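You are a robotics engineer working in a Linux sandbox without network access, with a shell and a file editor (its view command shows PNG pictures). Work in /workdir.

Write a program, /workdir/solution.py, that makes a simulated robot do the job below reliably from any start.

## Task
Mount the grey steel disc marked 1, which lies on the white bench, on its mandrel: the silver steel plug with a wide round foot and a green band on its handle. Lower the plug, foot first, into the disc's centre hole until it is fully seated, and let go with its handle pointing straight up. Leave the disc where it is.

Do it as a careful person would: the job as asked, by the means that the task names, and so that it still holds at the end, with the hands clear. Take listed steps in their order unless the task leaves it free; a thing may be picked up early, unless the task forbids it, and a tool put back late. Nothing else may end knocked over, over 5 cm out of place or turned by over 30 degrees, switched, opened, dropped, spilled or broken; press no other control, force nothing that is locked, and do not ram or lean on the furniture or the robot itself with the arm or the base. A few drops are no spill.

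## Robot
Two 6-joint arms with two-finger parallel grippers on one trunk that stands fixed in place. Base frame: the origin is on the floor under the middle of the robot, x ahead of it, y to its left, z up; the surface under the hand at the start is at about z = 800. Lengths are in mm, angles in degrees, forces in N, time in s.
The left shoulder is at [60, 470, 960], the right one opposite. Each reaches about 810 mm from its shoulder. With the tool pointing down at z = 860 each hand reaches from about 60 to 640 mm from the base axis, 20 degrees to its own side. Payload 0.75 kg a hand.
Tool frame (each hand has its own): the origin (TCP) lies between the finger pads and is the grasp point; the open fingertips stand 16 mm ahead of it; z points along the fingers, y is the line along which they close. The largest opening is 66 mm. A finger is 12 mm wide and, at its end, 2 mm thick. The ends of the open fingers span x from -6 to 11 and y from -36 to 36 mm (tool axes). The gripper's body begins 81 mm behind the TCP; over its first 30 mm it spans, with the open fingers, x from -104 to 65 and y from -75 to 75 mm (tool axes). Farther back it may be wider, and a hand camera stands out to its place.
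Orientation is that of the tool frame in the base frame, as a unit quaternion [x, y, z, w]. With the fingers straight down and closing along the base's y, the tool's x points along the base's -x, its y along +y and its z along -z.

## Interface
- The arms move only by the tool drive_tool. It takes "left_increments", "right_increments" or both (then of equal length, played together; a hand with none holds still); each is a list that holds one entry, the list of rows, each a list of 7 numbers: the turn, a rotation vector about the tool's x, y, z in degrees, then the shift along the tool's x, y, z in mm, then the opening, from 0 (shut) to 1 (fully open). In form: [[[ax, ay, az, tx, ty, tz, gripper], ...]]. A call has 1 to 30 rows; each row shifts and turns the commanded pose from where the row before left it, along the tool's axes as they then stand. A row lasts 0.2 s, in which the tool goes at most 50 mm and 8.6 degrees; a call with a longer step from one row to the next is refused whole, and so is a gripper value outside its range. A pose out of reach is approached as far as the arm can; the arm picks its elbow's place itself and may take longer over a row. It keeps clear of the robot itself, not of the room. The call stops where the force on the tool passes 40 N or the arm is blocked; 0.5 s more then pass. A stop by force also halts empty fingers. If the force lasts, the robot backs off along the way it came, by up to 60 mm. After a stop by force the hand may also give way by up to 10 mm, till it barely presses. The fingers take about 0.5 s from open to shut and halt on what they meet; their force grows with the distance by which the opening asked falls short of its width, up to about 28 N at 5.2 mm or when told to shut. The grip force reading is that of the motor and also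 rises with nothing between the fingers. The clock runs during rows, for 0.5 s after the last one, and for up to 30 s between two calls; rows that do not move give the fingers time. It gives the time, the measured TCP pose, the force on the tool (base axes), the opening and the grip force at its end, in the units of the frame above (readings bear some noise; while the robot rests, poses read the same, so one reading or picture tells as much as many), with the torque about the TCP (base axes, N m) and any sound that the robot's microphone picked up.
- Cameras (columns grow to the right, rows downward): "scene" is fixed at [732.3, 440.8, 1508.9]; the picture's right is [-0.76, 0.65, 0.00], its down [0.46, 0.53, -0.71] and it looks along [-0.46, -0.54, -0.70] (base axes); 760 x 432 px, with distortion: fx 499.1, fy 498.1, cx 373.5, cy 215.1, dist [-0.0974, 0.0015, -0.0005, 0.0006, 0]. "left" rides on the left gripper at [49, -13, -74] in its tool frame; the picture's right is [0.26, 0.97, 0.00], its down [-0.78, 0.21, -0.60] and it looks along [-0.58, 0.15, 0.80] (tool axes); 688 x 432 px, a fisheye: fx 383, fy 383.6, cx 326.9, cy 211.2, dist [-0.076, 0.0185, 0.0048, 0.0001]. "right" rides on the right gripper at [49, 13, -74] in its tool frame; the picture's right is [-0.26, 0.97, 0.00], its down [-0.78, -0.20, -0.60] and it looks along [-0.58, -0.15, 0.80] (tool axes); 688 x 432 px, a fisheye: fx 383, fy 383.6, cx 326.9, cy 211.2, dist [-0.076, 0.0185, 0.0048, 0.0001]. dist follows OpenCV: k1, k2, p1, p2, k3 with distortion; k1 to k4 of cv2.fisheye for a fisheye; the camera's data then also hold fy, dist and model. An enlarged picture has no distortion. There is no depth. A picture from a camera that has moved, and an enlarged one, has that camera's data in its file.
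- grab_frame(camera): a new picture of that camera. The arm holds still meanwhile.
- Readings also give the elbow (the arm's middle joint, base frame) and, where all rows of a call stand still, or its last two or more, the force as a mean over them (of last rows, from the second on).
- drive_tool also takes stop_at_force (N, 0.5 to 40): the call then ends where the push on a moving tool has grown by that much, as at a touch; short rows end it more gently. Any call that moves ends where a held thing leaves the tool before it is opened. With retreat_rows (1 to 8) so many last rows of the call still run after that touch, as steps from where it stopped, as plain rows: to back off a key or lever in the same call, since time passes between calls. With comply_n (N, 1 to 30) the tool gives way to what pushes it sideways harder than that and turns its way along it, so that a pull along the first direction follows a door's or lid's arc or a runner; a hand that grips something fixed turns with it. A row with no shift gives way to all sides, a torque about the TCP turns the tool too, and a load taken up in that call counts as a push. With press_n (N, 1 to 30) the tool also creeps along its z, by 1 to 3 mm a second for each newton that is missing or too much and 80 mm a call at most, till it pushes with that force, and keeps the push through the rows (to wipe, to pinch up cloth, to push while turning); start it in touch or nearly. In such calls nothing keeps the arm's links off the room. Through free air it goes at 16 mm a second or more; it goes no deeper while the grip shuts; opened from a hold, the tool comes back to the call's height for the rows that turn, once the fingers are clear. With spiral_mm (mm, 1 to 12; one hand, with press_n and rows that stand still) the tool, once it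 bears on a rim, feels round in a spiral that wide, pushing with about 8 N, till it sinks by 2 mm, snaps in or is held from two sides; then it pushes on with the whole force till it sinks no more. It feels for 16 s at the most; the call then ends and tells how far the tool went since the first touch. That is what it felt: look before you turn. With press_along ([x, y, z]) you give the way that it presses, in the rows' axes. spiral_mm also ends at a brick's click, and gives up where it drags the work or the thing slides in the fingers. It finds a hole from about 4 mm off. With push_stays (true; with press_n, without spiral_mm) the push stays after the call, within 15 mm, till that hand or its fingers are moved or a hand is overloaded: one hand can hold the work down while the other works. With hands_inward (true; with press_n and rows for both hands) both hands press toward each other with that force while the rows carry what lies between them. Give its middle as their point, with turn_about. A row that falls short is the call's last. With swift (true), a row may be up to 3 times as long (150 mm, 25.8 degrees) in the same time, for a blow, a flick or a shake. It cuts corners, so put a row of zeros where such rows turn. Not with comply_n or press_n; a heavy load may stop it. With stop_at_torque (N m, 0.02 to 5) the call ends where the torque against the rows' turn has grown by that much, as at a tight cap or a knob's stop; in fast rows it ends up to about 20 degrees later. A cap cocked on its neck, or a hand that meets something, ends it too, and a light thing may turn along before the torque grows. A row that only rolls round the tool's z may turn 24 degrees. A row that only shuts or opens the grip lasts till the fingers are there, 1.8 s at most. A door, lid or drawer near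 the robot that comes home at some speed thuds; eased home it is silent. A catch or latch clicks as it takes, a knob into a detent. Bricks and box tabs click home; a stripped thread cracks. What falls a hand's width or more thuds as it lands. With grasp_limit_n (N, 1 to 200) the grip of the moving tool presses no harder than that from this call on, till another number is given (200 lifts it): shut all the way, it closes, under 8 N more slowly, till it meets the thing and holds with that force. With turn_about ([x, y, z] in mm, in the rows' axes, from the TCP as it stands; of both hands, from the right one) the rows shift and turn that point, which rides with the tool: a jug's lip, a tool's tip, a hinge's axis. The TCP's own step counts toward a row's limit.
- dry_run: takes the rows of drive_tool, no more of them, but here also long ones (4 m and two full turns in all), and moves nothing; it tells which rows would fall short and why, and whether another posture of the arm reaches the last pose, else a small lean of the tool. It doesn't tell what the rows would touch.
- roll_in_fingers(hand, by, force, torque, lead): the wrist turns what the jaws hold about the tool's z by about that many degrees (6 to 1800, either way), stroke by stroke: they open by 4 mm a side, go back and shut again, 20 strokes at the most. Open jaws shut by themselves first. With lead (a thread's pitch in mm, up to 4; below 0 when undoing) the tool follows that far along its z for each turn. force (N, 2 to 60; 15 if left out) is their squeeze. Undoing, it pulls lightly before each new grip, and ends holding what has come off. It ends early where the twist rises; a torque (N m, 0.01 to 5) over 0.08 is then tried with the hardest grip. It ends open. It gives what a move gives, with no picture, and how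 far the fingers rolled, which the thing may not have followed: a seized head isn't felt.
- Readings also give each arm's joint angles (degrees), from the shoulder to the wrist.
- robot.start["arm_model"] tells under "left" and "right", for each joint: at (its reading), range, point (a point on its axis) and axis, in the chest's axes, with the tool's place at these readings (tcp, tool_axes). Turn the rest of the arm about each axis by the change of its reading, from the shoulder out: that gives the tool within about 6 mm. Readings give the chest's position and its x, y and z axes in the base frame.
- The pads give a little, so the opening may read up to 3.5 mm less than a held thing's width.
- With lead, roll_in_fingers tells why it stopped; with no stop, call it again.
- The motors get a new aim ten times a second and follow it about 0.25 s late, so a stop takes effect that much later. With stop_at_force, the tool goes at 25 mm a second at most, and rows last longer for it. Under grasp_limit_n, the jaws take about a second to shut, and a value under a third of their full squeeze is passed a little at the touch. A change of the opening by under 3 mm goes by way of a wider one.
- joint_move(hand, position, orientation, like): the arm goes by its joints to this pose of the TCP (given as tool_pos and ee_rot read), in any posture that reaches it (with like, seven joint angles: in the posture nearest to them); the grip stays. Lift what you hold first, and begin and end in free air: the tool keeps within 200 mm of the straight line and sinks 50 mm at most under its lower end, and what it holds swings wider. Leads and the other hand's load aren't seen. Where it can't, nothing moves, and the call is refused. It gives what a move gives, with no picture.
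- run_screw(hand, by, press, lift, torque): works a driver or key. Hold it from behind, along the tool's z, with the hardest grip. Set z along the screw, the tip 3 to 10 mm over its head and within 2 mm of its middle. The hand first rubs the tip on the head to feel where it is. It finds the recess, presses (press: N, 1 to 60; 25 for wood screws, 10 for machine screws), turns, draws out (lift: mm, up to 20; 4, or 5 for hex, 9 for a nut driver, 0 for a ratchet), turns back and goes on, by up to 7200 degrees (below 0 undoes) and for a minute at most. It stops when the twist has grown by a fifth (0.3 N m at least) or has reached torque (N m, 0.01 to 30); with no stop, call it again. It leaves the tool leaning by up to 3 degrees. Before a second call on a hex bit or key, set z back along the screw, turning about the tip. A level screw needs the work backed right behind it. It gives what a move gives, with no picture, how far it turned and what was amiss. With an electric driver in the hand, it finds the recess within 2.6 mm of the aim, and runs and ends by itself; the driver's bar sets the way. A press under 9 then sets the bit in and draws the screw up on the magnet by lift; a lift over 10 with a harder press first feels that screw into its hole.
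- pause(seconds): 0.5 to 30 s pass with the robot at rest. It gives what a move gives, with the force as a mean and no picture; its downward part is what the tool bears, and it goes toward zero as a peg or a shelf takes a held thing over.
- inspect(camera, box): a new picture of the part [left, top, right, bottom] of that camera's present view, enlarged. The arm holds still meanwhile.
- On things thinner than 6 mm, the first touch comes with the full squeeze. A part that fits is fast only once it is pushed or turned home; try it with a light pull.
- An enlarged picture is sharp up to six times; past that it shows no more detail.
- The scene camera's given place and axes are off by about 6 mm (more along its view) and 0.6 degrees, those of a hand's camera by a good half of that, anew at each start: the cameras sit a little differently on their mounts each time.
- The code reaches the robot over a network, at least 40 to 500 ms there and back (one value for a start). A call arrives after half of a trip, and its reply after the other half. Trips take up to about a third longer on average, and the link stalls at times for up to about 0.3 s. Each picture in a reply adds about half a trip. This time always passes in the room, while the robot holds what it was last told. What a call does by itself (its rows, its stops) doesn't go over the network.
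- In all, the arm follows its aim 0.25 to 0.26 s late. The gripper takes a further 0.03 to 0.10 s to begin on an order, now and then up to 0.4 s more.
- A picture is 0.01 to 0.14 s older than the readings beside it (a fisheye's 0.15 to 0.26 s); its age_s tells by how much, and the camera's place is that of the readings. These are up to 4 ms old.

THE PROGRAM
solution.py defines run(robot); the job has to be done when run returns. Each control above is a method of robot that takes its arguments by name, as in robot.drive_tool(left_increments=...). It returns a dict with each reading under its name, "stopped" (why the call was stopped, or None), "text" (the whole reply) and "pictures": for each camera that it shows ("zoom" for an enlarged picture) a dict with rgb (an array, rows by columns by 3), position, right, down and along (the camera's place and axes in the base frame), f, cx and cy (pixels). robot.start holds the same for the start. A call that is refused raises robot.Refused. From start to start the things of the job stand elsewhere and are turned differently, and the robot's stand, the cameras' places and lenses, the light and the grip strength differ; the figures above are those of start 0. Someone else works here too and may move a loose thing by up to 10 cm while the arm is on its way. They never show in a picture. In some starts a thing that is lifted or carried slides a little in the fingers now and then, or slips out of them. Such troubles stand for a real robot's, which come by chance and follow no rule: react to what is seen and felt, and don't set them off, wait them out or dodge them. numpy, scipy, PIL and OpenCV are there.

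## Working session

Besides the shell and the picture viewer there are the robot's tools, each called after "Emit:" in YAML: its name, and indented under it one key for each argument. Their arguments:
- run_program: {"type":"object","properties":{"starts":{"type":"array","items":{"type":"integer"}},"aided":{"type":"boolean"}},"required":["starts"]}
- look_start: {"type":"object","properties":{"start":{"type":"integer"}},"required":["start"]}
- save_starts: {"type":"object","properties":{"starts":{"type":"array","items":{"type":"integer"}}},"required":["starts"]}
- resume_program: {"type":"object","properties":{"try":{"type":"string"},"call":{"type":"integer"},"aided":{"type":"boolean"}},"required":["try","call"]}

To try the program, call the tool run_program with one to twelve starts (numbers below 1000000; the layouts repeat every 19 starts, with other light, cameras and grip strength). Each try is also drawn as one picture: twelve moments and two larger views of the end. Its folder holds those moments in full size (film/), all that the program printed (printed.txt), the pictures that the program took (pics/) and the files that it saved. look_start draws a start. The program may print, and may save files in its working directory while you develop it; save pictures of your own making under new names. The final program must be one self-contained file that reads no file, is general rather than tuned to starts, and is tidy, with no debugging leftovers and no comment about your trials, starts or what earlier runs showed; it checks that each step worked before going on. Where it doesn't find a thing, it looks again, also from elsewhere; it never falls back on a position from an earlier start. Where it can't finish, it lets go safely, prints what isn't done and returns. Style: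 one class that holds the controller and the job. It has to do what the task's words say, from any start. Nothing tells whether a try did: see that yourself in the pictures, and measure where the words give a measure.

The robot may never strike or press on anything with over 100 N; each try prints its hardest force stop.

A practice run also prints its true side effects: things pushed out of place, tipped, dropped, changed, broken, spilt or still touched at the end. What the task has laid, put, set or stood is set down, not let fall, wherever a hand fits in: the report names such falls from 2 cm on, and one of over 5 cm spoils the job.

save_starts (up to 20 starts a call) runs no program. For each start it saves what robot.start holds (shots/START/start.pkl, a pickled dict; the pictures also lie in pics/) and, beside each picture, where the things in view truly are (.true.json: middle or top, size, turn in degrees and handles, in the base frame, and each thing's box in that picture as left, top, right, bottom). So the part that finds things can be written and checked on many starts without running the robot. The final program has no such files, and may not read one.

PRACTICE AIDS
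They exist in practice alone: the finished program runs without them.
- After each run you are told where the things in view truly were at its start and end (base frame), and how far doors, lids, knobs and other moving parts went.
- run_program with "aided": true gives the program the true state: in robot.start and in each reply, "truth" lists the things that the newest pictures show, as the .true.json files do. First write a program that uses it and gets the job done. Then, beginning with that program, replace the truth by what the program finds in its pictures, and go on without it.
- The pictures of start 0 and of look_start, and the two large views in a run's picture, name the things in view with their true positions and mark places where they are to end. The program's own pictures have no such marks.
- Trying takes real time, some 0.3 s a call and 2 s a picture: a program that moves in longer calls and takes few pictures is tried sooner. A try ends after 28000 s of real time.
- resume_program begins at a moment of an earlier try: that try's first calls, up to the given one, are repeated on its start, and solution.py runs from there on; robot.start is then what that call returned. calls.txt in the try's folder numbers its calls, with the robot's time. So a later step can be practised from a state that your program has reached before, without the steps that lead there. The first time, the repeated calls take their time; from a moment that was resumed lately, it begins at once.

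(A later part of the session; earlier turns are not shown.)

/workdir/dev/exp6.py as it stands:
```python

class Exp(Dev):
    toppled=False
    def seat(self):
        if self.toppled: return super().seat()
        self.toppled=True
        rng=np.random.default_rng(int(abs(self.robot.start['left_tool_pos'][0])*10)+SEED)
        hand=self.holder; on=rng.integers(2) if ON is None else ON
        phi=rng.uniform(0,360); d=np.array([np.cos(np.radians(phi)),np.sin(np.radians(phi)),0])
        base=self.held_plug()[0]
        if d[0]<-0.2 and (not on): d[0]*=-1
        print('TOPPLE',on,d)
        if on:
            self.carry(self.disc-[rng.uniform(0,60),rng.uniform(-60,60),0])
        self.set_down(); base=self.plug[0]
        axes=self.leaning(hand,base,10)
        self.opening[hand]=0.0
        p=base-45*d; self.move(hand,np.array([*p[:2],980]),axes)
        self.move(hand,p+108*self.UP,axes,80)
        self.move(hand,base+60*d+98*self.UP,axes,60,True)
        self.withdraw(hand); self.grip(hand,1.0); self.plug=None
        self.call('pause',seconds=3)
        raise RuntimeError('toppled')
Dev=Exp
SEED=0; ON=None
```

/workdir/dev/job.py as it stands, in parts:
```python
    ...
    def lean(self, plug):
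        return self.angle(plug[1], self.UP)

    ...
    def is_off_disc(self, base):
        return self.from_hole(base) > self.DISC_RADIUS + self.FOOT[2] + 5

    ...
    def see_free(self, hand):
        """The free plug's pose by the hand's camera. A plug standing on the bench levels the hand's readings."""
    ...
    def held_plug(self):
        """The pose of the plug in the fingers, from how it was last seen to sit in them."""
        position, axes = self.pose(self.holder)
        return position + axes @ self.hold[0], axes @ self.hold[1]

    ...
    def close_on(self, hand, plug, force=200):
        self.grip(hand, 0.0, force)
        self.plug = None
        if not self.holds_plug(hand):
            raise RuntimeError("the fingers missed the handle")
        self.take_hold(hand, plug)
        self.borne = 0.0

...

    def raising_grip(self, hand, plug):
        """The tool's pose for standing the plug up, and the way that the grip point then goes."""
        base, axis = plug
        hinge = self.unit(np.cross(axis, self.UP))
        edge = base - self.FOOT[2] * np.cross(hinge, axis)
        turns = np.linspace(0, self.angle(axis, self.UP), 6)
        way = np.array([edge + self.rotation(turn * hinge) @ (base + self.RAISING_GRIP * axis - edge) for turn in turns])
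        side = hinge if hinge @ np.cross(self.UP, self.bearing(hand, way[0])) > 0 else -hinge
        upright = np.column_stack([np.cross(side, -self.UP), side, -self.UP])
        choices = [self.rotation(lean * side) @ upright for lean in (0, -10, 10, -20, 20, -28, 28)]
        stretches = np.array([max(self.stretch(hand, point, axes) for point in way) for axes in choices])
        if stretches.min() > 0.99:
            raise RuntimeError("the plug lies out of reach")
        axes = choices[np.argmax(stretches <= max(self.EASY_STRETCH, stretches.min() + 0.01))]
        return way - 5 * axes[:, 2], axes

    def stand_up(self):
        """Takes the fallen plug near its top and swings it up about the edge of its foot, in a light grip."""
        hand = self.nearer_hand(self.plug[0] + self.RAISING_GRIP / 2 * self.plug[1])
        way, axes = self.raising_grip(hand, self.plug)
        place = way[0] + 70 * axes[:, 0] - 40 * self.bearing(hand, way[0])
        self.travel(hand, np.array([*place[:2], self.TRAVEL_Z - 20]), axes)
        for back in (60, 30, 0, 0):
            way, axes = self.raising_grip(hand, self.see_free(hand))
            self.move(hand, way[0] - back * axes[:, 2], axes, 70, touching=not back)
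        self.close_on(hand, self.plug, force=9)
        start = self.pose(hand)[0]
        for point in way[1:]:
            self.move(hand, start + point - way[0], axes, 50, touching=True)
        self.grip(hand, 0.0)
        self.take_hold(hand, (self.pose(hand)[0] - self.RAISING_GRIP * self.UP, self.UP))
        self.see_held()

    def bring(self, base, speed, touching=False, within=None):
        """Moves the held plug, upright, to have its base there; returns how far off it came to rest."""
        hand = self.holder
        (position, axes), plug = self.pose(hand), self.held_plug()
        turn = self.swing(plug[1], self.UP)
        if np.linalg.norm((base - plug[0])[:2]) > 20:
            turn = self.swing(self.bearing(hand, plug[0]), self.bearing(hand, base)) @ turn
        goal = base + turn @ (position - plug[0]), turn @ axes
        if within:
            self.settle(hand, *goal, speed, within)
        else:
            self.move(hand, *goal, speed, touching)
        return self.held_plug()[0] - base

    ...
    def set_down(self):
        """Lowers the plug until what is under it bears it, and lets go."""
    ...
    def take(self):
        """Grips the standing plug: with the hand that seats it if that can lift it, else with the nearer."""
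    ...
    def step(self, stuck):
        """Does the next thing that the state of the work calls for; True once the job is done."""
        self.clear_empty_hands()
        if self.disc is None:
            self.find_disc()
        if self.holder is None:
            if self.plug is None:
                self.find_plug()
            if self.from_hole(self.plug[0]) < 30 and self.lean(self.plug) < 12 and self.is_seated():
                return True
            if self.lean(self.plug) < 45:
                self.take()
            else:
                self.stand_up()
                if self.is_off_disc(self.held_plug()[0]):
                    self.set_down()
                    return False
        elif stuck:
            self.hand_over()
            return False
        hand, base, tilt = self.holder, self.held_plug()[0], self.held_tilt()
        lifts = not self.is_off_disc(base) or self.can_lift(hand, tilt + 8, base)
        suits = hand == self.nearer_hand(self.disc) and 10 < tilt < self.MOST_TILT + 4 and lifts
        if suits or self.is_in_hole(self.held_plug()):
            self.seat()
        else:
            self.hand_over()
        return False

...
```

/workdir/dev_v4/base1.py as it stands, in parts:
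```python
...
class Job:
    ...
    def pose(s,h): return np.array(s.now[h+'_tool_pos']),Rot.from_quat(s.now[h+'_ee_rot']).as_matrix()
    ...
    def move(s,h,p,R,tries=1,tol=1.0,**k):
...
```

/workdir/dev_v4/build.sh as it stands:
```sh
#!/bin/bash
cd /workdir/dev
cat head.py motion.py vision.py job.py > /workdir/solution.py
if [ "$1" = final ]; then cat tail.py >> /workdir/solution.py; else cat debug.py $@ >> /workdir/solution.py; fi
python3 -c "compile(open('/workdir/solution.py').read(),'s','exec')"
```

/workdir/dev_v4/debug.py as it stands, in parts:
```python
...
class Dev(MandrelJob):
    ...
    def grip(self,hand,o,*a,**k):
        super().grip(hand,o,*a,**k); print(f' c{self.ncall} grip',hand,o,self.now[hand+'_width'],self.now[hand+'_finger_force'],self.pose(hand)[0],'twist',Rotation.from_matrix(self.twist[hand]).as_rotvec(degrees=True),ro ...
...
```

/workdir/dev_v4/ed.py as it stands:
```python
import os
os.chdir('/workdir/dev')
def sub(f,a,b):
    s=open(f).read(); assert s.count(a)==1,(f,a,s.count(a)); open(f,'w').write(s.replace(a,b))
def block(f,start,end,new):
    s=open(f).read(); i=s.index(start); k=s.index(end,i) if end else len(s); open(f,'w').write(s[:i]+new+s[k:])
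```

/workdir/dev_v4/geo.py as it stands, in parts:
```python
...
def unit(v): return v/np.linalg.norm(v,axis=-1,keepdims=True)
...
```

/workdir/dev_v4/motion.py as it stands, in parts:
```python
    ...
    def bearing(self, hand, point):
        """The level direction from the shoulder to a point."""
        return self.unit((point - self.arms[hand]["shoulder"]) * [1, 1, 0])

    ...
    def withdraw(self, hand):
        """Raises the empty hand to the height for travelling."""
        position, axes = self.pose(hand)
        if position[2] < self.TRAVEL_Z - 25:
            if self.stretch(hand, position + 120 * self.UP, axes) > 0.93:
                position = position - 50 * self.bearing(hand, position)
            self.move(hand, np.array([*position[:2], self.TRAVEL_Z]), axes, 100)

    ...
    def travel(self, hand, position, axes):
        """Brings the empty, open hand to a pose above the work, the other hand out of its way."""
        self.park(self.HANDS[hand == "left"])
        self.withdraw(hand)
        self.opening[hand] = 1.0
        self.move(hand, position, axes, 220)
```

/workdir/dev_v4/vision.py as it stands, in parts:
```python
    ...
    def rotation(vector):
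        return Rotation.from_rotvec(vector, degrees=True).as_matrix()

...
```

Emit:
run_program:
  starts: [1,2,3,4,6,13]
  aided: true

```text
start 1: the program ran to its end; ended at 48 s after 26 calls; force stops 0; side effects: none; picture: runs/019_start1/film.png
truly, at the start (base frame, mm): bore plug middle [407.0, 35.0, 857.0], turned -157.0 degrees; bore of disc one top [452.0, 293.0, 800.0], turned -141.0 degrees; steel disc middle [452.0, 293.0, 809.0], turned -108.0 degrees
truly, at the end (base frame, mm): bore plug middle [490.0, -21.0, 821.0], turned -115.0 degrees; bore of disc one top [452.0, 293.0, 800.0], turned -141.0 degrees; steel disc middle [452.0, 293.0, 809.0], turned -108.0 degrees; lot card middle [380.0, -580.0, 800.0]; ink pad middle [500.0, -590.0, 808.0], turned 0.0 degrees; demagnetiser switch middle [610.0, -561.0, 839.0], turned to 8.0 degrees (shut 8.0, open -8.0); lot card middle [380.0, -740.0, 801.0]
truly, parts that move: demagnetiser switch turns from 8 (shut) to -8 (open) degrees: 8 at the start, 8 to 8 on the way, 8 at the end
PICK left 34.8
TOPPLE 0 [ 1.  -0.2  0. ]
Trouble: toppled.
STANDUP (array([448.2,   2.8, 826.9]), array([ 0.9, -0.5, -0.2]))
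Trouble: the plug lies out of reach.
STANDUP (array([448.2,   2.8, 826.9]), array([ 0.9, -0.5, -0.2]))
Trouble: the plug lies out of reach.
STANDUP (array([448.2,   2.8, 826.9]), array([ 0.9, -0.5, -0.2]))
Trouble: the plug lies out of reach.
STANDUP (array([448.2,   2.8, 826.9]), array([ 0.9, -0.5, -0.2]))
Trouble: the plug lies out of reach.
STANDUP (array([448.2,   2.8, 826.9]), array([ 0.9, -0.5, -0.2]))
Trouble: the plug lies out of reach.
STANDUP (array([448.2,   2.8, 826.9]), array([ 0.9, -0.5, -0.2]))
Trouble: the plug lies out of reach.
STANDUP (array([448.2,   2.8, 826.9]), array([ 0.9, -0.5, -0.2]))
Trouble: the plug lies out of reach.
Not done: the plug is not seated in the disc marked 1.

start 2: the program ran to its end; ended at 204 s after 106 calls; force stops 0; side effects: none; picture: runs/019_start2/film.png
truly, at the start (base frame, mm): bore plug middle [387.0, 9.0, 857.0], turned -124.0 degrees; bore of disc one top [558.0, 245.0, 800.0], turned -115.0 degrees; steel disc middle [558.0, 245.0, 809.0], turned -82.0 degrees
truly, at the end (base frame, mm): bore plug middle [558.0, 245.0, 857.0], turned -118.0 degrees; bore of disc one top [558.0, 245.0, 800.0], turned -115.0 degrees; lot card middle [330.0, -630.0, 800.0]; steel disc middle [558.0, 245.0, 809.0], turned -82.0 degrees; ink pad middle [450.0, -640.0, 808.0], turned 0.0 degrees; demagnetiser switch middle [560.0, -611.0, 839.0], turned to 8.0 degrees (shut 8.0, open -8.0)
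truly, parts that move: demagnetiser switch turns from 8 (shut) to -8 (open) degrees: 8 at the start, 8 to 8 on the way, 8 at the end; magnet knob turns from -55 (shut) to 55 (open) degrees: -55 at the start, -55 to -55 on the way, -55 at the end
PICK left 33.9
TOPPLE 1 [0.8 0.6 0. ]
Trouble: toppled.
STANDUP (array([562.4, 322.4, 855.3]), array([ 0.5,  0.8, -0.3]))
Trouble: the plug is not where it was.
STANDUP (array([568.9, 337.8, 863.2]), array([ 0.5,  0.8, -0.3]))
HANDOVER
Trouble: the plug has slid in the fingers.
PICK left 20.0
SEAT
The foot is 0.5 mm above the bottom, 0.4 mm off centre, leaning 0.2 degrees.
Done: the plug is seated in the disc marked 1.

start 3: the program ran to its end; ended at 218 s after 128 calls; force stops 0; side effects: none; picture: runs/019_start3/film.png
truly, at the start (base frame, mm): bore plug middle [452.0, -60.0, 857.0], turned -46.0 degrees; bore of disc one top [423.0, 244.0, 800.0], turned -162.0 degrees; steel disc middle [423.0, 244.0, 809.0], turned -129.0 degrees
truly, at the end (base frame, mm): bore plug middle [423.0, 244.0, 857.0], turned -4.0 degrees; bore of disc one top [423.0, 244.0, 800.0], turned -162.0 degrees; steel disc middle [423.0, 244.0, 809.0], turned -129.0 degrees; lot card middle [380.0, -630.0, 800.0]; ink pad middle [500.0, -640.0, 808.0], turned 0.0 degrees
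truly, parts that move: demagnetiser switch turns from 8 (shut) to -8 (open) degrees: 8 at the start, 8 to 8 on the way, 8 at the end
PICK right 25
HANDOVER
PICK left 27.7
TOPPLE 1 [0.5 0.9 0. ]
Trouble: toppled.
STANDUP (array([422.1, 228.1, 822.2]), array([0.4, 0.9, 0.1]))
HANDOVER
Trouble: the plug has slid in the fingers.
PICK left 20.0
SEAT
   STOP drive_tool stopped in row 11 (left hand): the held thing left the tool; the commanded pose is now the [[-8.1, 4.4, -3.2], [0.1, -0.4, -0.1]] bore=[430.0, 111.0, 857.0]/0 stee=[423.0, 244.0, 809.0]/0
Trouble: stopped in row 11 (left hand): the held thing left the tool; the commanded pose is now the measured one.
PICK left 20.0
SEAT
The foot is 0.6 mm above the bottom, 0.5 mm off centre, leaning 0.2 degrees.
Done: the plug is seated in the disc marked 1.

start 4: the program ran to its end; ended at 128 s after 70 calls; force stops 0; side effects: none; picture: runs/019_start4/film.png
truly, at the start (base frame, mm): bore plug middle [445.0, -142.0, 857.0], turned 140.0 degrees; bore of disc one top [521.0, 309.0, 800.0], turned -5.0 degrees; steel disc middle [521.0, 309.0, 809.0], turned 29.0 degrees
truly, at the end (base frame, mm): bore plug middle [521.0, 309.0, 857.0], turned -163.0 degrees; bore of disc one top [521.0, 309.0, 800.0], turned -5.0 degrees; steel disc middle [521.0, 309.0, 809.0], turned 28.0 degrees; lot card middle [330.0, -630.0, 800.0]; ink pad middle [450.0, -640.0, 808.0], turned 0.0 degrees
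truly, parts that move: demagnetiser switch turns from 8 (shut) to -8 (open) degrees: 8 at the start, 8 to 8 on the way, 8 at the end
PICK right 37.7
HANDOVER
PICK left 22.5
TOPPLE 1 [0.8 0.5 0. ]
Trouble: the plug has slid in the fingers.
PICK left 20.3
SEAT
The foot is 0.8 mm above the bottom, 0.7 mm off centre, leaning 0.2 degrees.
Done: the plug is seated in the disc marked 1.

start 6: the program ran to its end; ended at 211 s after 138 calls; force stops 0; side effects: none; picture: runs/019_start6/film.png
truly, at the start (base frame, mm): bore plug middle [581.0, 5.0, 857.0], turned -21.0 degrees; bore of disc one top [394.0, 197.0, 800.0], turned 103.0 degrees; steel disc middle [394.0, 197.0, 809.0], turned 136.0 degrees
truly, at the end (base frame, mm): bore plug middle [394.0, 197.0, 857.0], turned -28.0 degrees; bore of disc one top [394.0, 197.0, 800.0], turned 103.0 degrees; steel disc middle [394.0, 197.0, 809.0], turned 136.0 degrees; lot card middle [330.0, -630.0, 800.0]; ink pad middle [450.0, -640.0, 808.0], turned 0.0 degrees; demagnetiser switch middle [560.0, -611.0, 839.0], turned to 8.0 degrees (shut 8.0, open -8.0)
truly, parts that move: demagnetiser switch turns from 8 (shut) to -8 (open) degrees: 8 at the start, 8 to 8 on the way, 8 at the end
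PICK left 60
HANDOVER
PICK left 26.8
TOPPLE 0 [0.1 1.  0. ]
Trouble: toppled.
STANDUP (array([383.7,  32.2, 819.9]), array([0.4, 0.9, 0. ]))
PICK left 21.3
SEAT
Trouble: the plug has left the fingers.
   STOP drive_tool stopped in row 1 (left hand): the held thing left the tool; the commanded pose is now the  [[4.9, -4.9, 2.9], [-0.6, 0.0, 0.0]] bore=[388.0, 73.0, 857.0]/0 stee=[394.0, 197.0, 809.0]/0
Trouble: stopped in row 1 (left hand): the held thing left the tool; the commanded pose is now the measured one.
PICK left 20.0
SEAT
The foot is 1.1 mm above the bottom, 1.1 mm off centre, leaning 0.4 degrees.
Done: the plug is seated in the disc marked 1.

start 13: the program ran to its end; ended at 212 s after 117 calls; force stops 0; side effects: none; picture: runs/019_start13/film.png
truly, at the start (base frame, mm): bore plug middle [420.0, -52.0, 857.0], turned -102.0 degrees; bore of disc one top [427.0, 159.0, 800.0], turned 84.0 degrees; steel disc middle [427.0, 159.0, 809.0], turned 117.0 degrees
truly, at the end (base frame, mm): bore plug middle [427.0, 159.0, 857.0], turned -111.0 degrees; bore of disc one top [427.0, 159.0, 800.0], turned 84.0 degrees; steel disc middle [427.0, 159.0, 809.0], turned 117.0 degrees; lot card middle [330.0, -680.0, 800.0]; ink pad middle [450.0, -690.0, 808.0], turned 0.0 degrees; demagnetiser switch middle [559.0, -661.0, 839.0], turned to 8.0 degrees (shut 8.0, open -8.0)
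truly, parts that move: demagnetiser switch turns from 8 (shut) to -8 (open) degrees: 8 at the start, 8 to 8 on the way, 8 at the end
PICK right 32.4
HANDOVER
Trouble: the plug has slid in the fingers.
PICK left 24.2
TOPPLE 0 [ 0.5 -0.9  0. ]
Trouble: toppled.
STANDUP (array([386.7, -51.7, 824.2]), array([ 0.5, -0.9, -0.2]))
   STOP drive_tool stopped in row 8 (right hand): the held thing left the tool; the commanded pose is now the [[3.5, 0.2, 3.5], [3.1, 4.0, 1.5]] bore=[408.0, -91.0, 821.0]/99 stee=[427.0, 159.0, 809.0]/0
Trouble: stopped in row 8 (right hand): the held thing left the tool; the commanded pose is now the measured one.
STANDUP (array([383.8, -42.8, 825.5]), array([ 0.5, -0.9, -0.2]))
   STOP drive_tool stopped in row 8 (right hand): the held thing left the tool; the commanded pose is now the [[0.4, -0.1, 0.3], [4.8, 3.9, 1.2]] bore=[372.0, -8.0, 857.0]/0 stee=[427.0, 159.0, 809.0]/0
Trouble: stopped in row 8 (right hand): the held thing left the tool; the commanded pose is now the measured one.
PICK left 41.5
SEAT
The foot is 0.8 mm above the bottom, 0.7 mm off centre, leaning 0.2 degrees.
Done: the plug is seated in the disc marked 1.
```

```bash
cd /workdir; for s in 13 2; do echo "=== $s"; sed -n '/toppled/,/PICK/p' runs/019_start$s/dbg.txt | grep -v "   disc" | sed -e 's/array//g' -e 's/  */ /g' -e 's/stee=.*//' -e 's/lead \[[^]]*\]//' | cut -c1-170 | head -48; done
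```

```text
=== 13
Trouble: toppled.
 plug v12_c43.jpg (([386.7, -51.7, 824.2]), ([ 27.1, -49.7]), '160/0.86') bore=[409.0, -100.0, 821.0]/99 
STANDUP (([386.7, -51.7, 824.2]), ([ 0.5, -0.9, -0.2]))
 c44 t=79.8 mv l [ 300.1 390. 1069.9] d=385 err [ 0.1 -0.4 2.6] [-0.3 -0.6 0. ]  q3,5=109,91 F[12.9, -5.6, 4.0] w66.0 
 c45 t=84.7 mv r [ 431.2 -214.4 960. ] d=247 err [-0.2 -1.5 -2.3] [-0.4 0. -0.1]  q3,5=92,67 F[-14.2, -7.8, -2.6] w66.1 
 plug v13_c46.jpg (([348. , -70.1, 802.1]), ([ 29.7, -48.8]), '151/0.82') bore=[409.0, -100.0, 821.0]/99 
 c47 t=88.8 mv r [ 393.6 -145. 859.8] d=127 err [ 0.8 -1.6 -0.1] [-0.1 0.3 -0.3]  q3,5=94,54 F[-8.9, -10.9, 2.4] w66.1 
 plug v14_c48.jpg (([380. , -46.2, 816.9]), ([ 29. , -49.3]), '160/0.87') bore=[409.0, -100.0, 821.0]/99 
 c49 t=91.4 mv r [ 430.6 -132.2 843.8] d=42 err [ 0.6 -1. -1.1] [-0.2 -0.1 -0. ]  q3,5=88,52 F[-14.3, -10.3, 2.3] w66.1 
 plug v15_c50.jpg (([360.6, -48.2, 816.8]), ([ 31.4, -47.6]), '146/0.81') bore=[409.0, -100.0, 821.0]/99 
 c51 t=94.2 mv r [ 409.3 -122.1 813.9] d=38 err [ 8.8 -2.6 11. ] [ 0.8 -0.8 -1. ]  q3,5=89,48 F[11.1, 1.8, 18.4] w66.0 T
 plug v16_c52.jpg (([371. , -42.9, 818.4]), ([ 30.5, -48.3]), '145/0.80') bore=[409.0, -100.0, 821.0]/99 
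 c53 t=96.0 mv r [ 418.4 -117.8 816.5] d=11 err [ 3. -3.7 7.8] [-0.3 -0.2 -0.1]  q3,5=87,51 F[-15.8, -20.2, 13.4] w66.1 T
 c54 grip right 0.0 22.8 8.7 [ 419.1 -117.4 821.1] twist [-6. -3.3 4. ] 12.5
 c55 t=105.2 mv r [ 413. -107.8 849.1] d=30 err [ 0.4 -2.6 -6.5] [-0.8 0.5 0.1]  q3,5=85,55 F[-0.5, -2.7, -12.9] w22.5 T
 STOP drive_tool stopped in row 8 (right hand): the held thing left the tool; the commanded pose is now the [[3.5, 0.2, 3.5], [3.1, 4.0, 1.5]] bore=[408.0, -91.0, 821.0]/
Trouble: stopped in row 8 (right hand): the held thing left the tool; the commanded pose is now the measured one.
 c58 t=111.1 mv r [402.9 -90.6 980. ] d=107 err [-1.2 1.1 -1.3] [0. 0.1 0.5]  q3,5=71,75 F[-1.1, -0.1, -8.8] w0.0 
 c59 grip right 1.0 66.0 0.1 [402.1 -89.9 980.4] twist [-6. -3.3 4. ] 12.5
 plug v17_c61.jpg (([383.8, -42.8, 825.5]), ([ 28.6, -48.8]), '154/0.82') bore=[408.0, -91.0, 821.0]/99 
STANDUP (([383.8, -42.8, 825.5]), ([ 0.5, -0.9, -0.2]))
 c62 t=116.3 mv r [ 432.9 -203.6 960. ] d=120 err [-0.3 -0.2 0.6] [-0.1 -0.2 0.4]  q3,5=89,68 F[16.3, 9.7, 1.0] w66.0 
 plug v18_c63.jpg (([345.5, -64.2, 802. ]), ([ 31.2, -47.9]), '154/0.83') bore=[408.0, -91.0, 821.0]/99 
 c64 t=120.4 mv r [ 393.4 -137.7 860.3] d=126 err [-0.3 0.4 1. ] [-0.1 -0.2 0.1]  q3,5=92,55 F[-7.2, -8.6, 1.9] w66.0 
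 plug v19_c65.jpg (([376.7, -38.4, 816.5]), ([ 30.5, -48.4]), '159/0.87') bore=[408.0, -91.0, 821.0]/99 
 c66 t=123.0 mv r [ 429.9 -122.8 843.7] d=43 err [ 1.4 0.3 -0.9] [-0.1 -0.1 0. ]  q3,5=85,54 F[-14.4, -9.7, 0.8] w66.0 
 plug v20_c67.jpg (([357.6, -41.1, 816.8]), ([ 32.9, -46.7]), '143/0.79') bore=[408.0, -91.0, 821.0]/99 
 c68 t=125.5 mv r [ 408.5 -113.4 814. ] d=38 err [ 8.8 -1.9 10.8] [ 0.7 -1. -0.8]  q3,5=87,49 F[12.1, 3.0, 17.8] w65.8 T
 plug v21_c69.jpg (([367.7, -35.3, 818. ]), ([ 32. , -47.3]), '139/0.77') bore=[408.0, -91.0, 821.0]/99 
 c70 t=127.6 mv r [ 417.8 -109.4 815.9] d=11 err [ 1. -2.8 4.9] [-0.1 0.2 -0.1]  q3,5=87,51 F[-15.8, -13.3, 11.0] w65.7 T
 c71 grip right 0.0 24.9 8.9 [ 419.5 -111.4 817.6] twist [-6. -3.3 4. ] 12.5
 c72 t=135.7 mv r [ 413.1 -102. 845.6] d=30 err [ 0.3 -3.9 -6.4] [-0.9 0.6 0.1]  q3,5=85,54 F[-0.1, -3.2, -11.2] w24.0 T
 c73 t=138.0 mv r [402. -85.6 868.4] d=37 err [-0. -4.3 -4.9] [-0.9 0.3 -0.1]  q3,5=84,57 F[0.2, -0.1, -10.7] w24.1 T
 c74 t=140.8 mv r [387.4 -64. 883.6] d=36 err [-1.6 -2.2 -3.5] [-0.7 0.2 0.4]  q3,5=81,58 F[-1.5, -1.5, -9.5] w23.8 T
 c75 t=143.1 mv r [370.8 -39.4 889.5] d=32 err [-0.6 -1.4 -3.9] [-0.4 0.1 0.5]  q3,5=79,59 F[1.0, 0.0, 1.7] w23.4 T
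 c76 t=145.3 mv r [354. -14.6 885.5] d=31 err [ 3.3 -3.5 -0.1] [ 0. -0.4 -0.2]  q3,5=76,58 F[-4.5, -10.0, 1.7] w22.5 T
 c77 grip right 0.0 22.1 31.9 [357.3 -17.6 885.4] twist [-6. -3.3 4. ] 12.5
 plug v22_c78.jpg (([357.5, -12.3, 793.1]), ([-6.6, 9.8]), '151/0.83') bore=[360.0, -6.0, 861.0]/9 
 hold [27.1 -2.9 88.4] [-30. 0.]
 STOP drive_tool stopped in row 8 (right hand): the held thing left the tool; the commanded pose is now the [[0.4, -0.1, 0.3], [4.8, 3.9, 1.2]] bore=[372.0, -8.0, 857.0]/
Trouble: stopped in row 8 (right hand): the held thing left the tool; the commanded pose is now the measured one.
 c81 t=153.3 mv r [368.3 -34.3 980. ] d=102 err [-1. -0.3 -1.8] [-0.5 0.1 0.4]  q3,5=73,70 F[-1.7, 0.1, -8.9] w0.2 
 c82 grip right 1.0 65.8 0.1 [367.8 -34.8 981.4] twist [-6. -3.3 4. ] 12.5
 plug v23_c84.jpg (([374.9, -10.9, 791.2]), ([-1., -0.]), '161/0.86') bore=[372.0, -8.0, 857.0]/0 
PICK left 41.52262886956584 (62.0,) (([374.9, -10.9, 791.2]), ([-0., -0., 1.]))
=== 2
Trouble: toppled.
 plug v09_c31.jpg (([562.4, 322.4, 855.3]), ([27.4, 46.3]), '132/0.77') bore=[588.0, 362.0, 831.0]/110 
STANDUP (([562.4, 322.4, 855.3]), ([ 0.5, 0.8, -0.3]))
 c32 t=64.5 mv l [530.5 341.1 960. ] d=30 err [-0.5 0.2 -1.2] [0. 0.2 0. ]  q3,5=76,77 F[-17.4, 8.5, -4.7] w65.5 
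 plug v10_c33.jpg (([561.8, 323.7, 857.1]), ([27.8, 47.2]), '115/0.74') bore=[588.0, 362.0, 831.0]/110 
 c34 t=68.3 mv l [593.3 377. 892.5] d=98 err [ 0.6 0.8 -1.5] [-0.1 0.3 -0.1]  q3,5=66,72 F[-15.3, 4.4, 1.5] w65.5 
 plug v11_c35.jpg (([559.4, 318.8, 853.3]), ([27.9, 47.1]), '94/0.69') bore=[588.0, 362.0, 831.0]/110 
 c36 t=72.2 mv l [596.1 380.8 860.1] d=31 err [-0.2 -0.9 1.2] [-0.1 0. -0.1]  q3,5=68,68 F[4.6, -1.6, 6.3] w65.5 
 plug v12_c37.jpg (([558.4, 317. , 852.9]), ([28., 47.]), '98/0.86') bore=[588.0, 362.0, 831.0]/110 
 c38 t=75.2 mv l [600.5 387.7 831.4] d=31 err [-0.7 -1. 0.7] [-0.1 0. 0. ]  q3,5=68,64 F[4.5, -1.5, 5.3] w65.5 T
 plug v13_c39.jpg None bore=[586.0, 363.0, 831.0]/110 
 plug v14_c40.jpg None bore=[586.0, 363.0, 831.0]/110 
Trouble: the plug is not where it was.
 plug v15_c42.jpg None bore=[586.0, 363.0, 831.0]/110 
 c43 t=82.8 mv l [599.8 386.7 980. ] d=148 err [-0.9 -0.1 -4.8] [ 0.2 0.6 -0.2]  q3,5=53,86 F[-2.5, 1.1, -8.4] w65.5 
 c44 t=87.2 mv l [ 300.1 390.1 1070. ] d=313 err [ 0.2 -1.5 -0.1] [-0.1 -0.1 -0.1]  q3,5=110,91 F[13.4, -3.8, 4.8] w65.5 
 c46 t=90.8 mv l [ 300. 60. 1080.] d=329 err [1.6 0.4 0.3] [0.2 0.1 0.4]  q3,5=49,106 F[-6.7, 13.0, -5.2] w65.5 
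 plug v16_c47.jpg None bore=[586.0, 363.0, 831.0]/110 
 c48 t=94.4 mv l [ 300.1 390.1 1070. ] d=330 err [ 0.1 -0.7 1. ] [0.1 0.1 0. ]  q3,5=109,91 F[12.4, -5.6, 7.2] w65.5 
 c49 t=97.5 mv r [ 300. -60. 1080.] d=332 err [-0.5 1.5 -1.5] [-0.2 0.1 -0.2]  q3,5=49,105 F[-7.6, -16.8, -8.1] w66.0 
 plug v17_c50.jpg None bore=[586.0, 363.0, 831.0]/110 
 c51 t=101.1 mv r [ 300.1 -389.9 1070. ] d=332 err [-2.4 0.9 1.2] [-0.1 -0.1 -0. ]  q3,5=109,92 F[10.4, 6.1, 5.0] w66.0 
 c52 t=103.5 mv l [ 290. 250. 1080.] d=141 err [-2.6 1. -0.5] [-0.1 0.2 0.1]  q3,5=96,93 F[-8.3, 8.4, -8.2] w65.5 
 plug v18_c53.jpg (([568.9, 337.8, 863.2]), ([26.7, 48.3]), '118/0.72') bore=[586.0, 363.0, 831.0]/110 
STANDUP (([568.9, 337.8, 863.2]), ([ 0.5, 0.8, -0.3]))
 c54 t=108.1 mv l [537.5 357.3 960. ] d=297 err [-1.9 -0.1 0.1] [0. 0. 0.]  q3,5=76,77 F[-19.6, 6.8, -2.8] w65.5 
 plug v19_c55.jpg (([557.6, 325.5, 855.9]), ([29.1, 46.4]), '114/0.72') bore=[586.0, 363.0, 831.0]/110 
 c56 t=111.8 mv l [590.5 377.9 891.3] d=90 err [1.9 1.3 1.2] [-0.1 -0.1 0. ]  q3,5=67,71 F[-21.5, 5.6, -0.6] w65.5 
 plug v20_c57.jpg (([555.4, 320.8, 852.7]), ([29.1, 46.3]), '106/0.77') bore=[586.0, 363.0, 831.0]/110 
 c58 t=114.8 mv l [593.8 381.8 859.5] d=33 err [-2.1 1.4 -2.8] [0.3 0.4 0.1]  q3,5=70,66 F[1.4, -1.1, 3.8] w65.5 
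 plug v21_c59.jpg (([554.5, 319.1, 852.4]), ([29.3, 46.2]), '97/0.87') bore=[586.0, 363.0, 831.0]/110 
 c60 t=117.0 mv l [599.2 389.3 831.3] d=27 err [-0.6 -0.4 -0.8] [ 0. 0.3 -0.2]  q3,5=65,68 F[-24.0, 3.9, 0.6] w65.5 T
 plug v22_c61.jpg (([555.3, 320.7, 848.7]), ([29.3, 46.5]), '67/0.60') bore=[586.0, 363.0, 831.0]/110 
 c62 t=119.4 mv l [599.9 391.5 829. ] d=3 err [-0.2 0.2 -0.1] [ 0.1 0.2 -0. ]  q3,5=65,68 F[2.8, -1.0, 4.8] w65.5 T
 c63 grip left 0.0 21.4 8.8 [598.9 392.9 827.6] twist [ 1.1 -1.5 -0.7] 9.5
 c64 t=126.7 mv l [595.3 387.2 860.9] d=34 err [-0.5 0.9 -5.5] [ 0.2 0.5 -0.1]  q3,5=64,71 F[-2.2, 0.6, -11.7] w21.0 T
 c65 t=129.0 mv l [585.5 371.7 889.4] d=39 err [-0.1 2.1 -5.8] [0.3 0.5 0.2]  q3,5=65,74 F[26.4, -3.9, -6.0] w20.9 T
 c66 t=131.3 mv l [570.9 348.5 909.4] d=39 err [-0.6 1.1 -4.2] [0.4 0.6 0.3]  q3,5=66,76 F[15.5, -2.6, -5.9] w20.9 T
 c67 t=133.7 mv l [553.4 320.7 918.1] d=36 err [-1.7 -0.1 -3.7] [0.3 0.5 0.2]  q3,5=68,77 F[21.8, -7.9, -4.2] w20.9 T
 c68 t=136.0 mv l [535.4 292.2 914.3] d=33 err [ 0.9 4.5 -2. ] [0.2 0.1 0.3]  q3,5=71,75 F[15.2, -4.6, -5.4] w18.5 T
 c69 grip left 0.0 19.0 22.5 [535.4 296. 912.2] twist [ 1.1 -1.5 -0.7] 9.5
 plug v23_c70.jpg (([525.1, 288.9, 822.6]), ([-1.8, -3.5]), '139/0.86') bore=[525.0, 282.0, 876.0]/1 
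 hold [27. 5. 86.2] [-6.1 -0.4]
HANDOVER
 PLACE ('left', ([525.1, 288.9, 822.6])) [445. 375. 800.] [396, 928]
 c72 t=140.8 mv l [538.2 301.5 919.6] d=10 err [-1.1 0.1 0.2] [ 0.2 -0.1 -0.2]  q3,5=70,76 F[0.2, -1.1, -16.8] w18.9 
 plug v25_c73.jpg (([523.8, 289.2, 831.3]), ([-0. , -0.3]), '145/0.89') bore=[527.0, 286.0, 886.0]/3 
 hold [27.3 5.1 86. ] [-6.1 -0.5]
```

```bash
cd /workdir/dev; cat > p7.py <<'E'
from ed import *
block('job.py','    def raising_grip(','    def bring(','''    def raising_grip(self, hand, plug):
        """The easiest grip for standing the plug up: its strain, the way that it goes, and the tool's axes."""
        base, axis = plug
        hinge = self.unit(np.cross(axis, self.UP))
        edge = -self.FOOT[2] * np.cross(hinge, axis)
        way = np.array([edge + self.rotation(turn * hinge) @ (self.RAISING_GRIP * axis - edge)
                        for turn in np.linspace(0, self.lean(plug), 6)])
        side = hinge if hinge @ np.cross(self.UP, self.bearing(hand, base)) > 0 else -hinge
        upright, grips = np.column_stack([np.cross(side, -self.UP), side, -self.UP]), []
        for roll in (0, -10, 10, -18, 18):
            for tilt in (0, -10, 10, -20, 20, -28, 28):
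                axes = self.rotation(roll * axis) @ self.rotation(tilt * side) @ upright
                points = base + way @ self.rotation(roll * axis).T - 4 * axes[:, 2]
                stretch = max(self.EASY_STRETCH, *(self.stretch(hand, point, axes) for point in points))
                strain = stretch + 10 * max(stretch - self.MOST_STRETCH, 0) + abs(tilt) / 3000 + abs(roll) / 100
                grips.append((strain, points, axes))
        return min(grips, key=lambda grip: grip[0])

    def stand_up(self):
        """Takes the fallen plug near its top and swings it up about the edge of its foot, in a light grip."""
        hand = min(self.HANDS, key=lambda hand: self.raising_grip(hand, self.plug)[0])
        strain, way, axes = self.raising_grip(hand, self.plug)
        if strain > 1.5:
            self.plug = None
            raise RuntimeError("the plug lies out of reach")
        place = way[0] + 70 * axes[:, 0] - 40 * self.bearing(hand, way[0])
        self.travel(hand, np.array([*place[:2], self.TRAVEL_Z - 20]), axes)
        for back in (65, 30, 24, 0):
            _, way, axes = self.raising_grip(hand, self.see_free(hand))
            self.move(hand, way[0] - back * axes[:, 2], axes, 70, touching=not back)
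        self.close_on(hand, self.plug, force=10)
        self.holder = None
        for point in way[1:] + self.pose(hand)[0] - way[0]:
            self.move(hand, point, axes, 50, touching=True)
        self.grip(hand, 1.0)
        self.withdraw(hand)

''')
sub('job.py','''            if self.lean(self.plug) < 45:
                self.take()
            else:
                self.stand_up()
                if self.is_off_disc(self.held_plug()[0]):
                    self.set_down()
                    return False
''','''            if self.lean(self.plug) > 45:
                self.stand_up()
                return False
            self.take()
''')
E
python3 p7.py; sed -i 's/^SEED=0; ON=None/SEED=0; ON=None/' exp6.py; ./build.sh exp6.py; sed -n '/def clear_empty_hands/,/def leave/p' job.py
```

```text
    def clear_empty_hands(self):
        """Takes a hand that has shut on nothing away from the work and opens it."""
        if self.holder and not self.holds_plug(self.holder):
            self.holder = None
        for hand in self.HANDS:
            if hand != self.holder and self.opening[hand] < 1:
                if self.now[hand + "_width"] < 5:
                    self.withdraw(hand)
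                self.grip(hand, 1.0)
                self.withdraw(hand)

    def step(self, stuck):
        """Does the next thing that the state of the work calls for; True once the job is done."""
        self.clear_empty_hands()
        if self.disc is None:
            self.find_disc()
        if self.holder is None:
            if self.plug is None:
                self.find_plug()
            if self.from_hole(self.plug[0]) < 30 and self.lean(self.plug) < 12 and self.is_seated():
                return True
            if self.lean(self.plug) > 45:
                self.stand_up()
                return False
            self.take()
        elif stuck:
            self.hand_over()
            return False
        hand, base, tilt = self.holder, self.held_plug()[0], self.held_tilt()
        lifts = not self.is_off_disc(base) or self.can_lift(hand, tilt + 8, base)
        suits = hand == self.nearer_hand(self.disc) and 10 < tilt < self.MOST_TILT + 4 and lifts
        if suits or self.is_in_hole(self.held_plug()):
            self.seat()
        else:
            self.hand_over()
        return False

    def leave(self):
```

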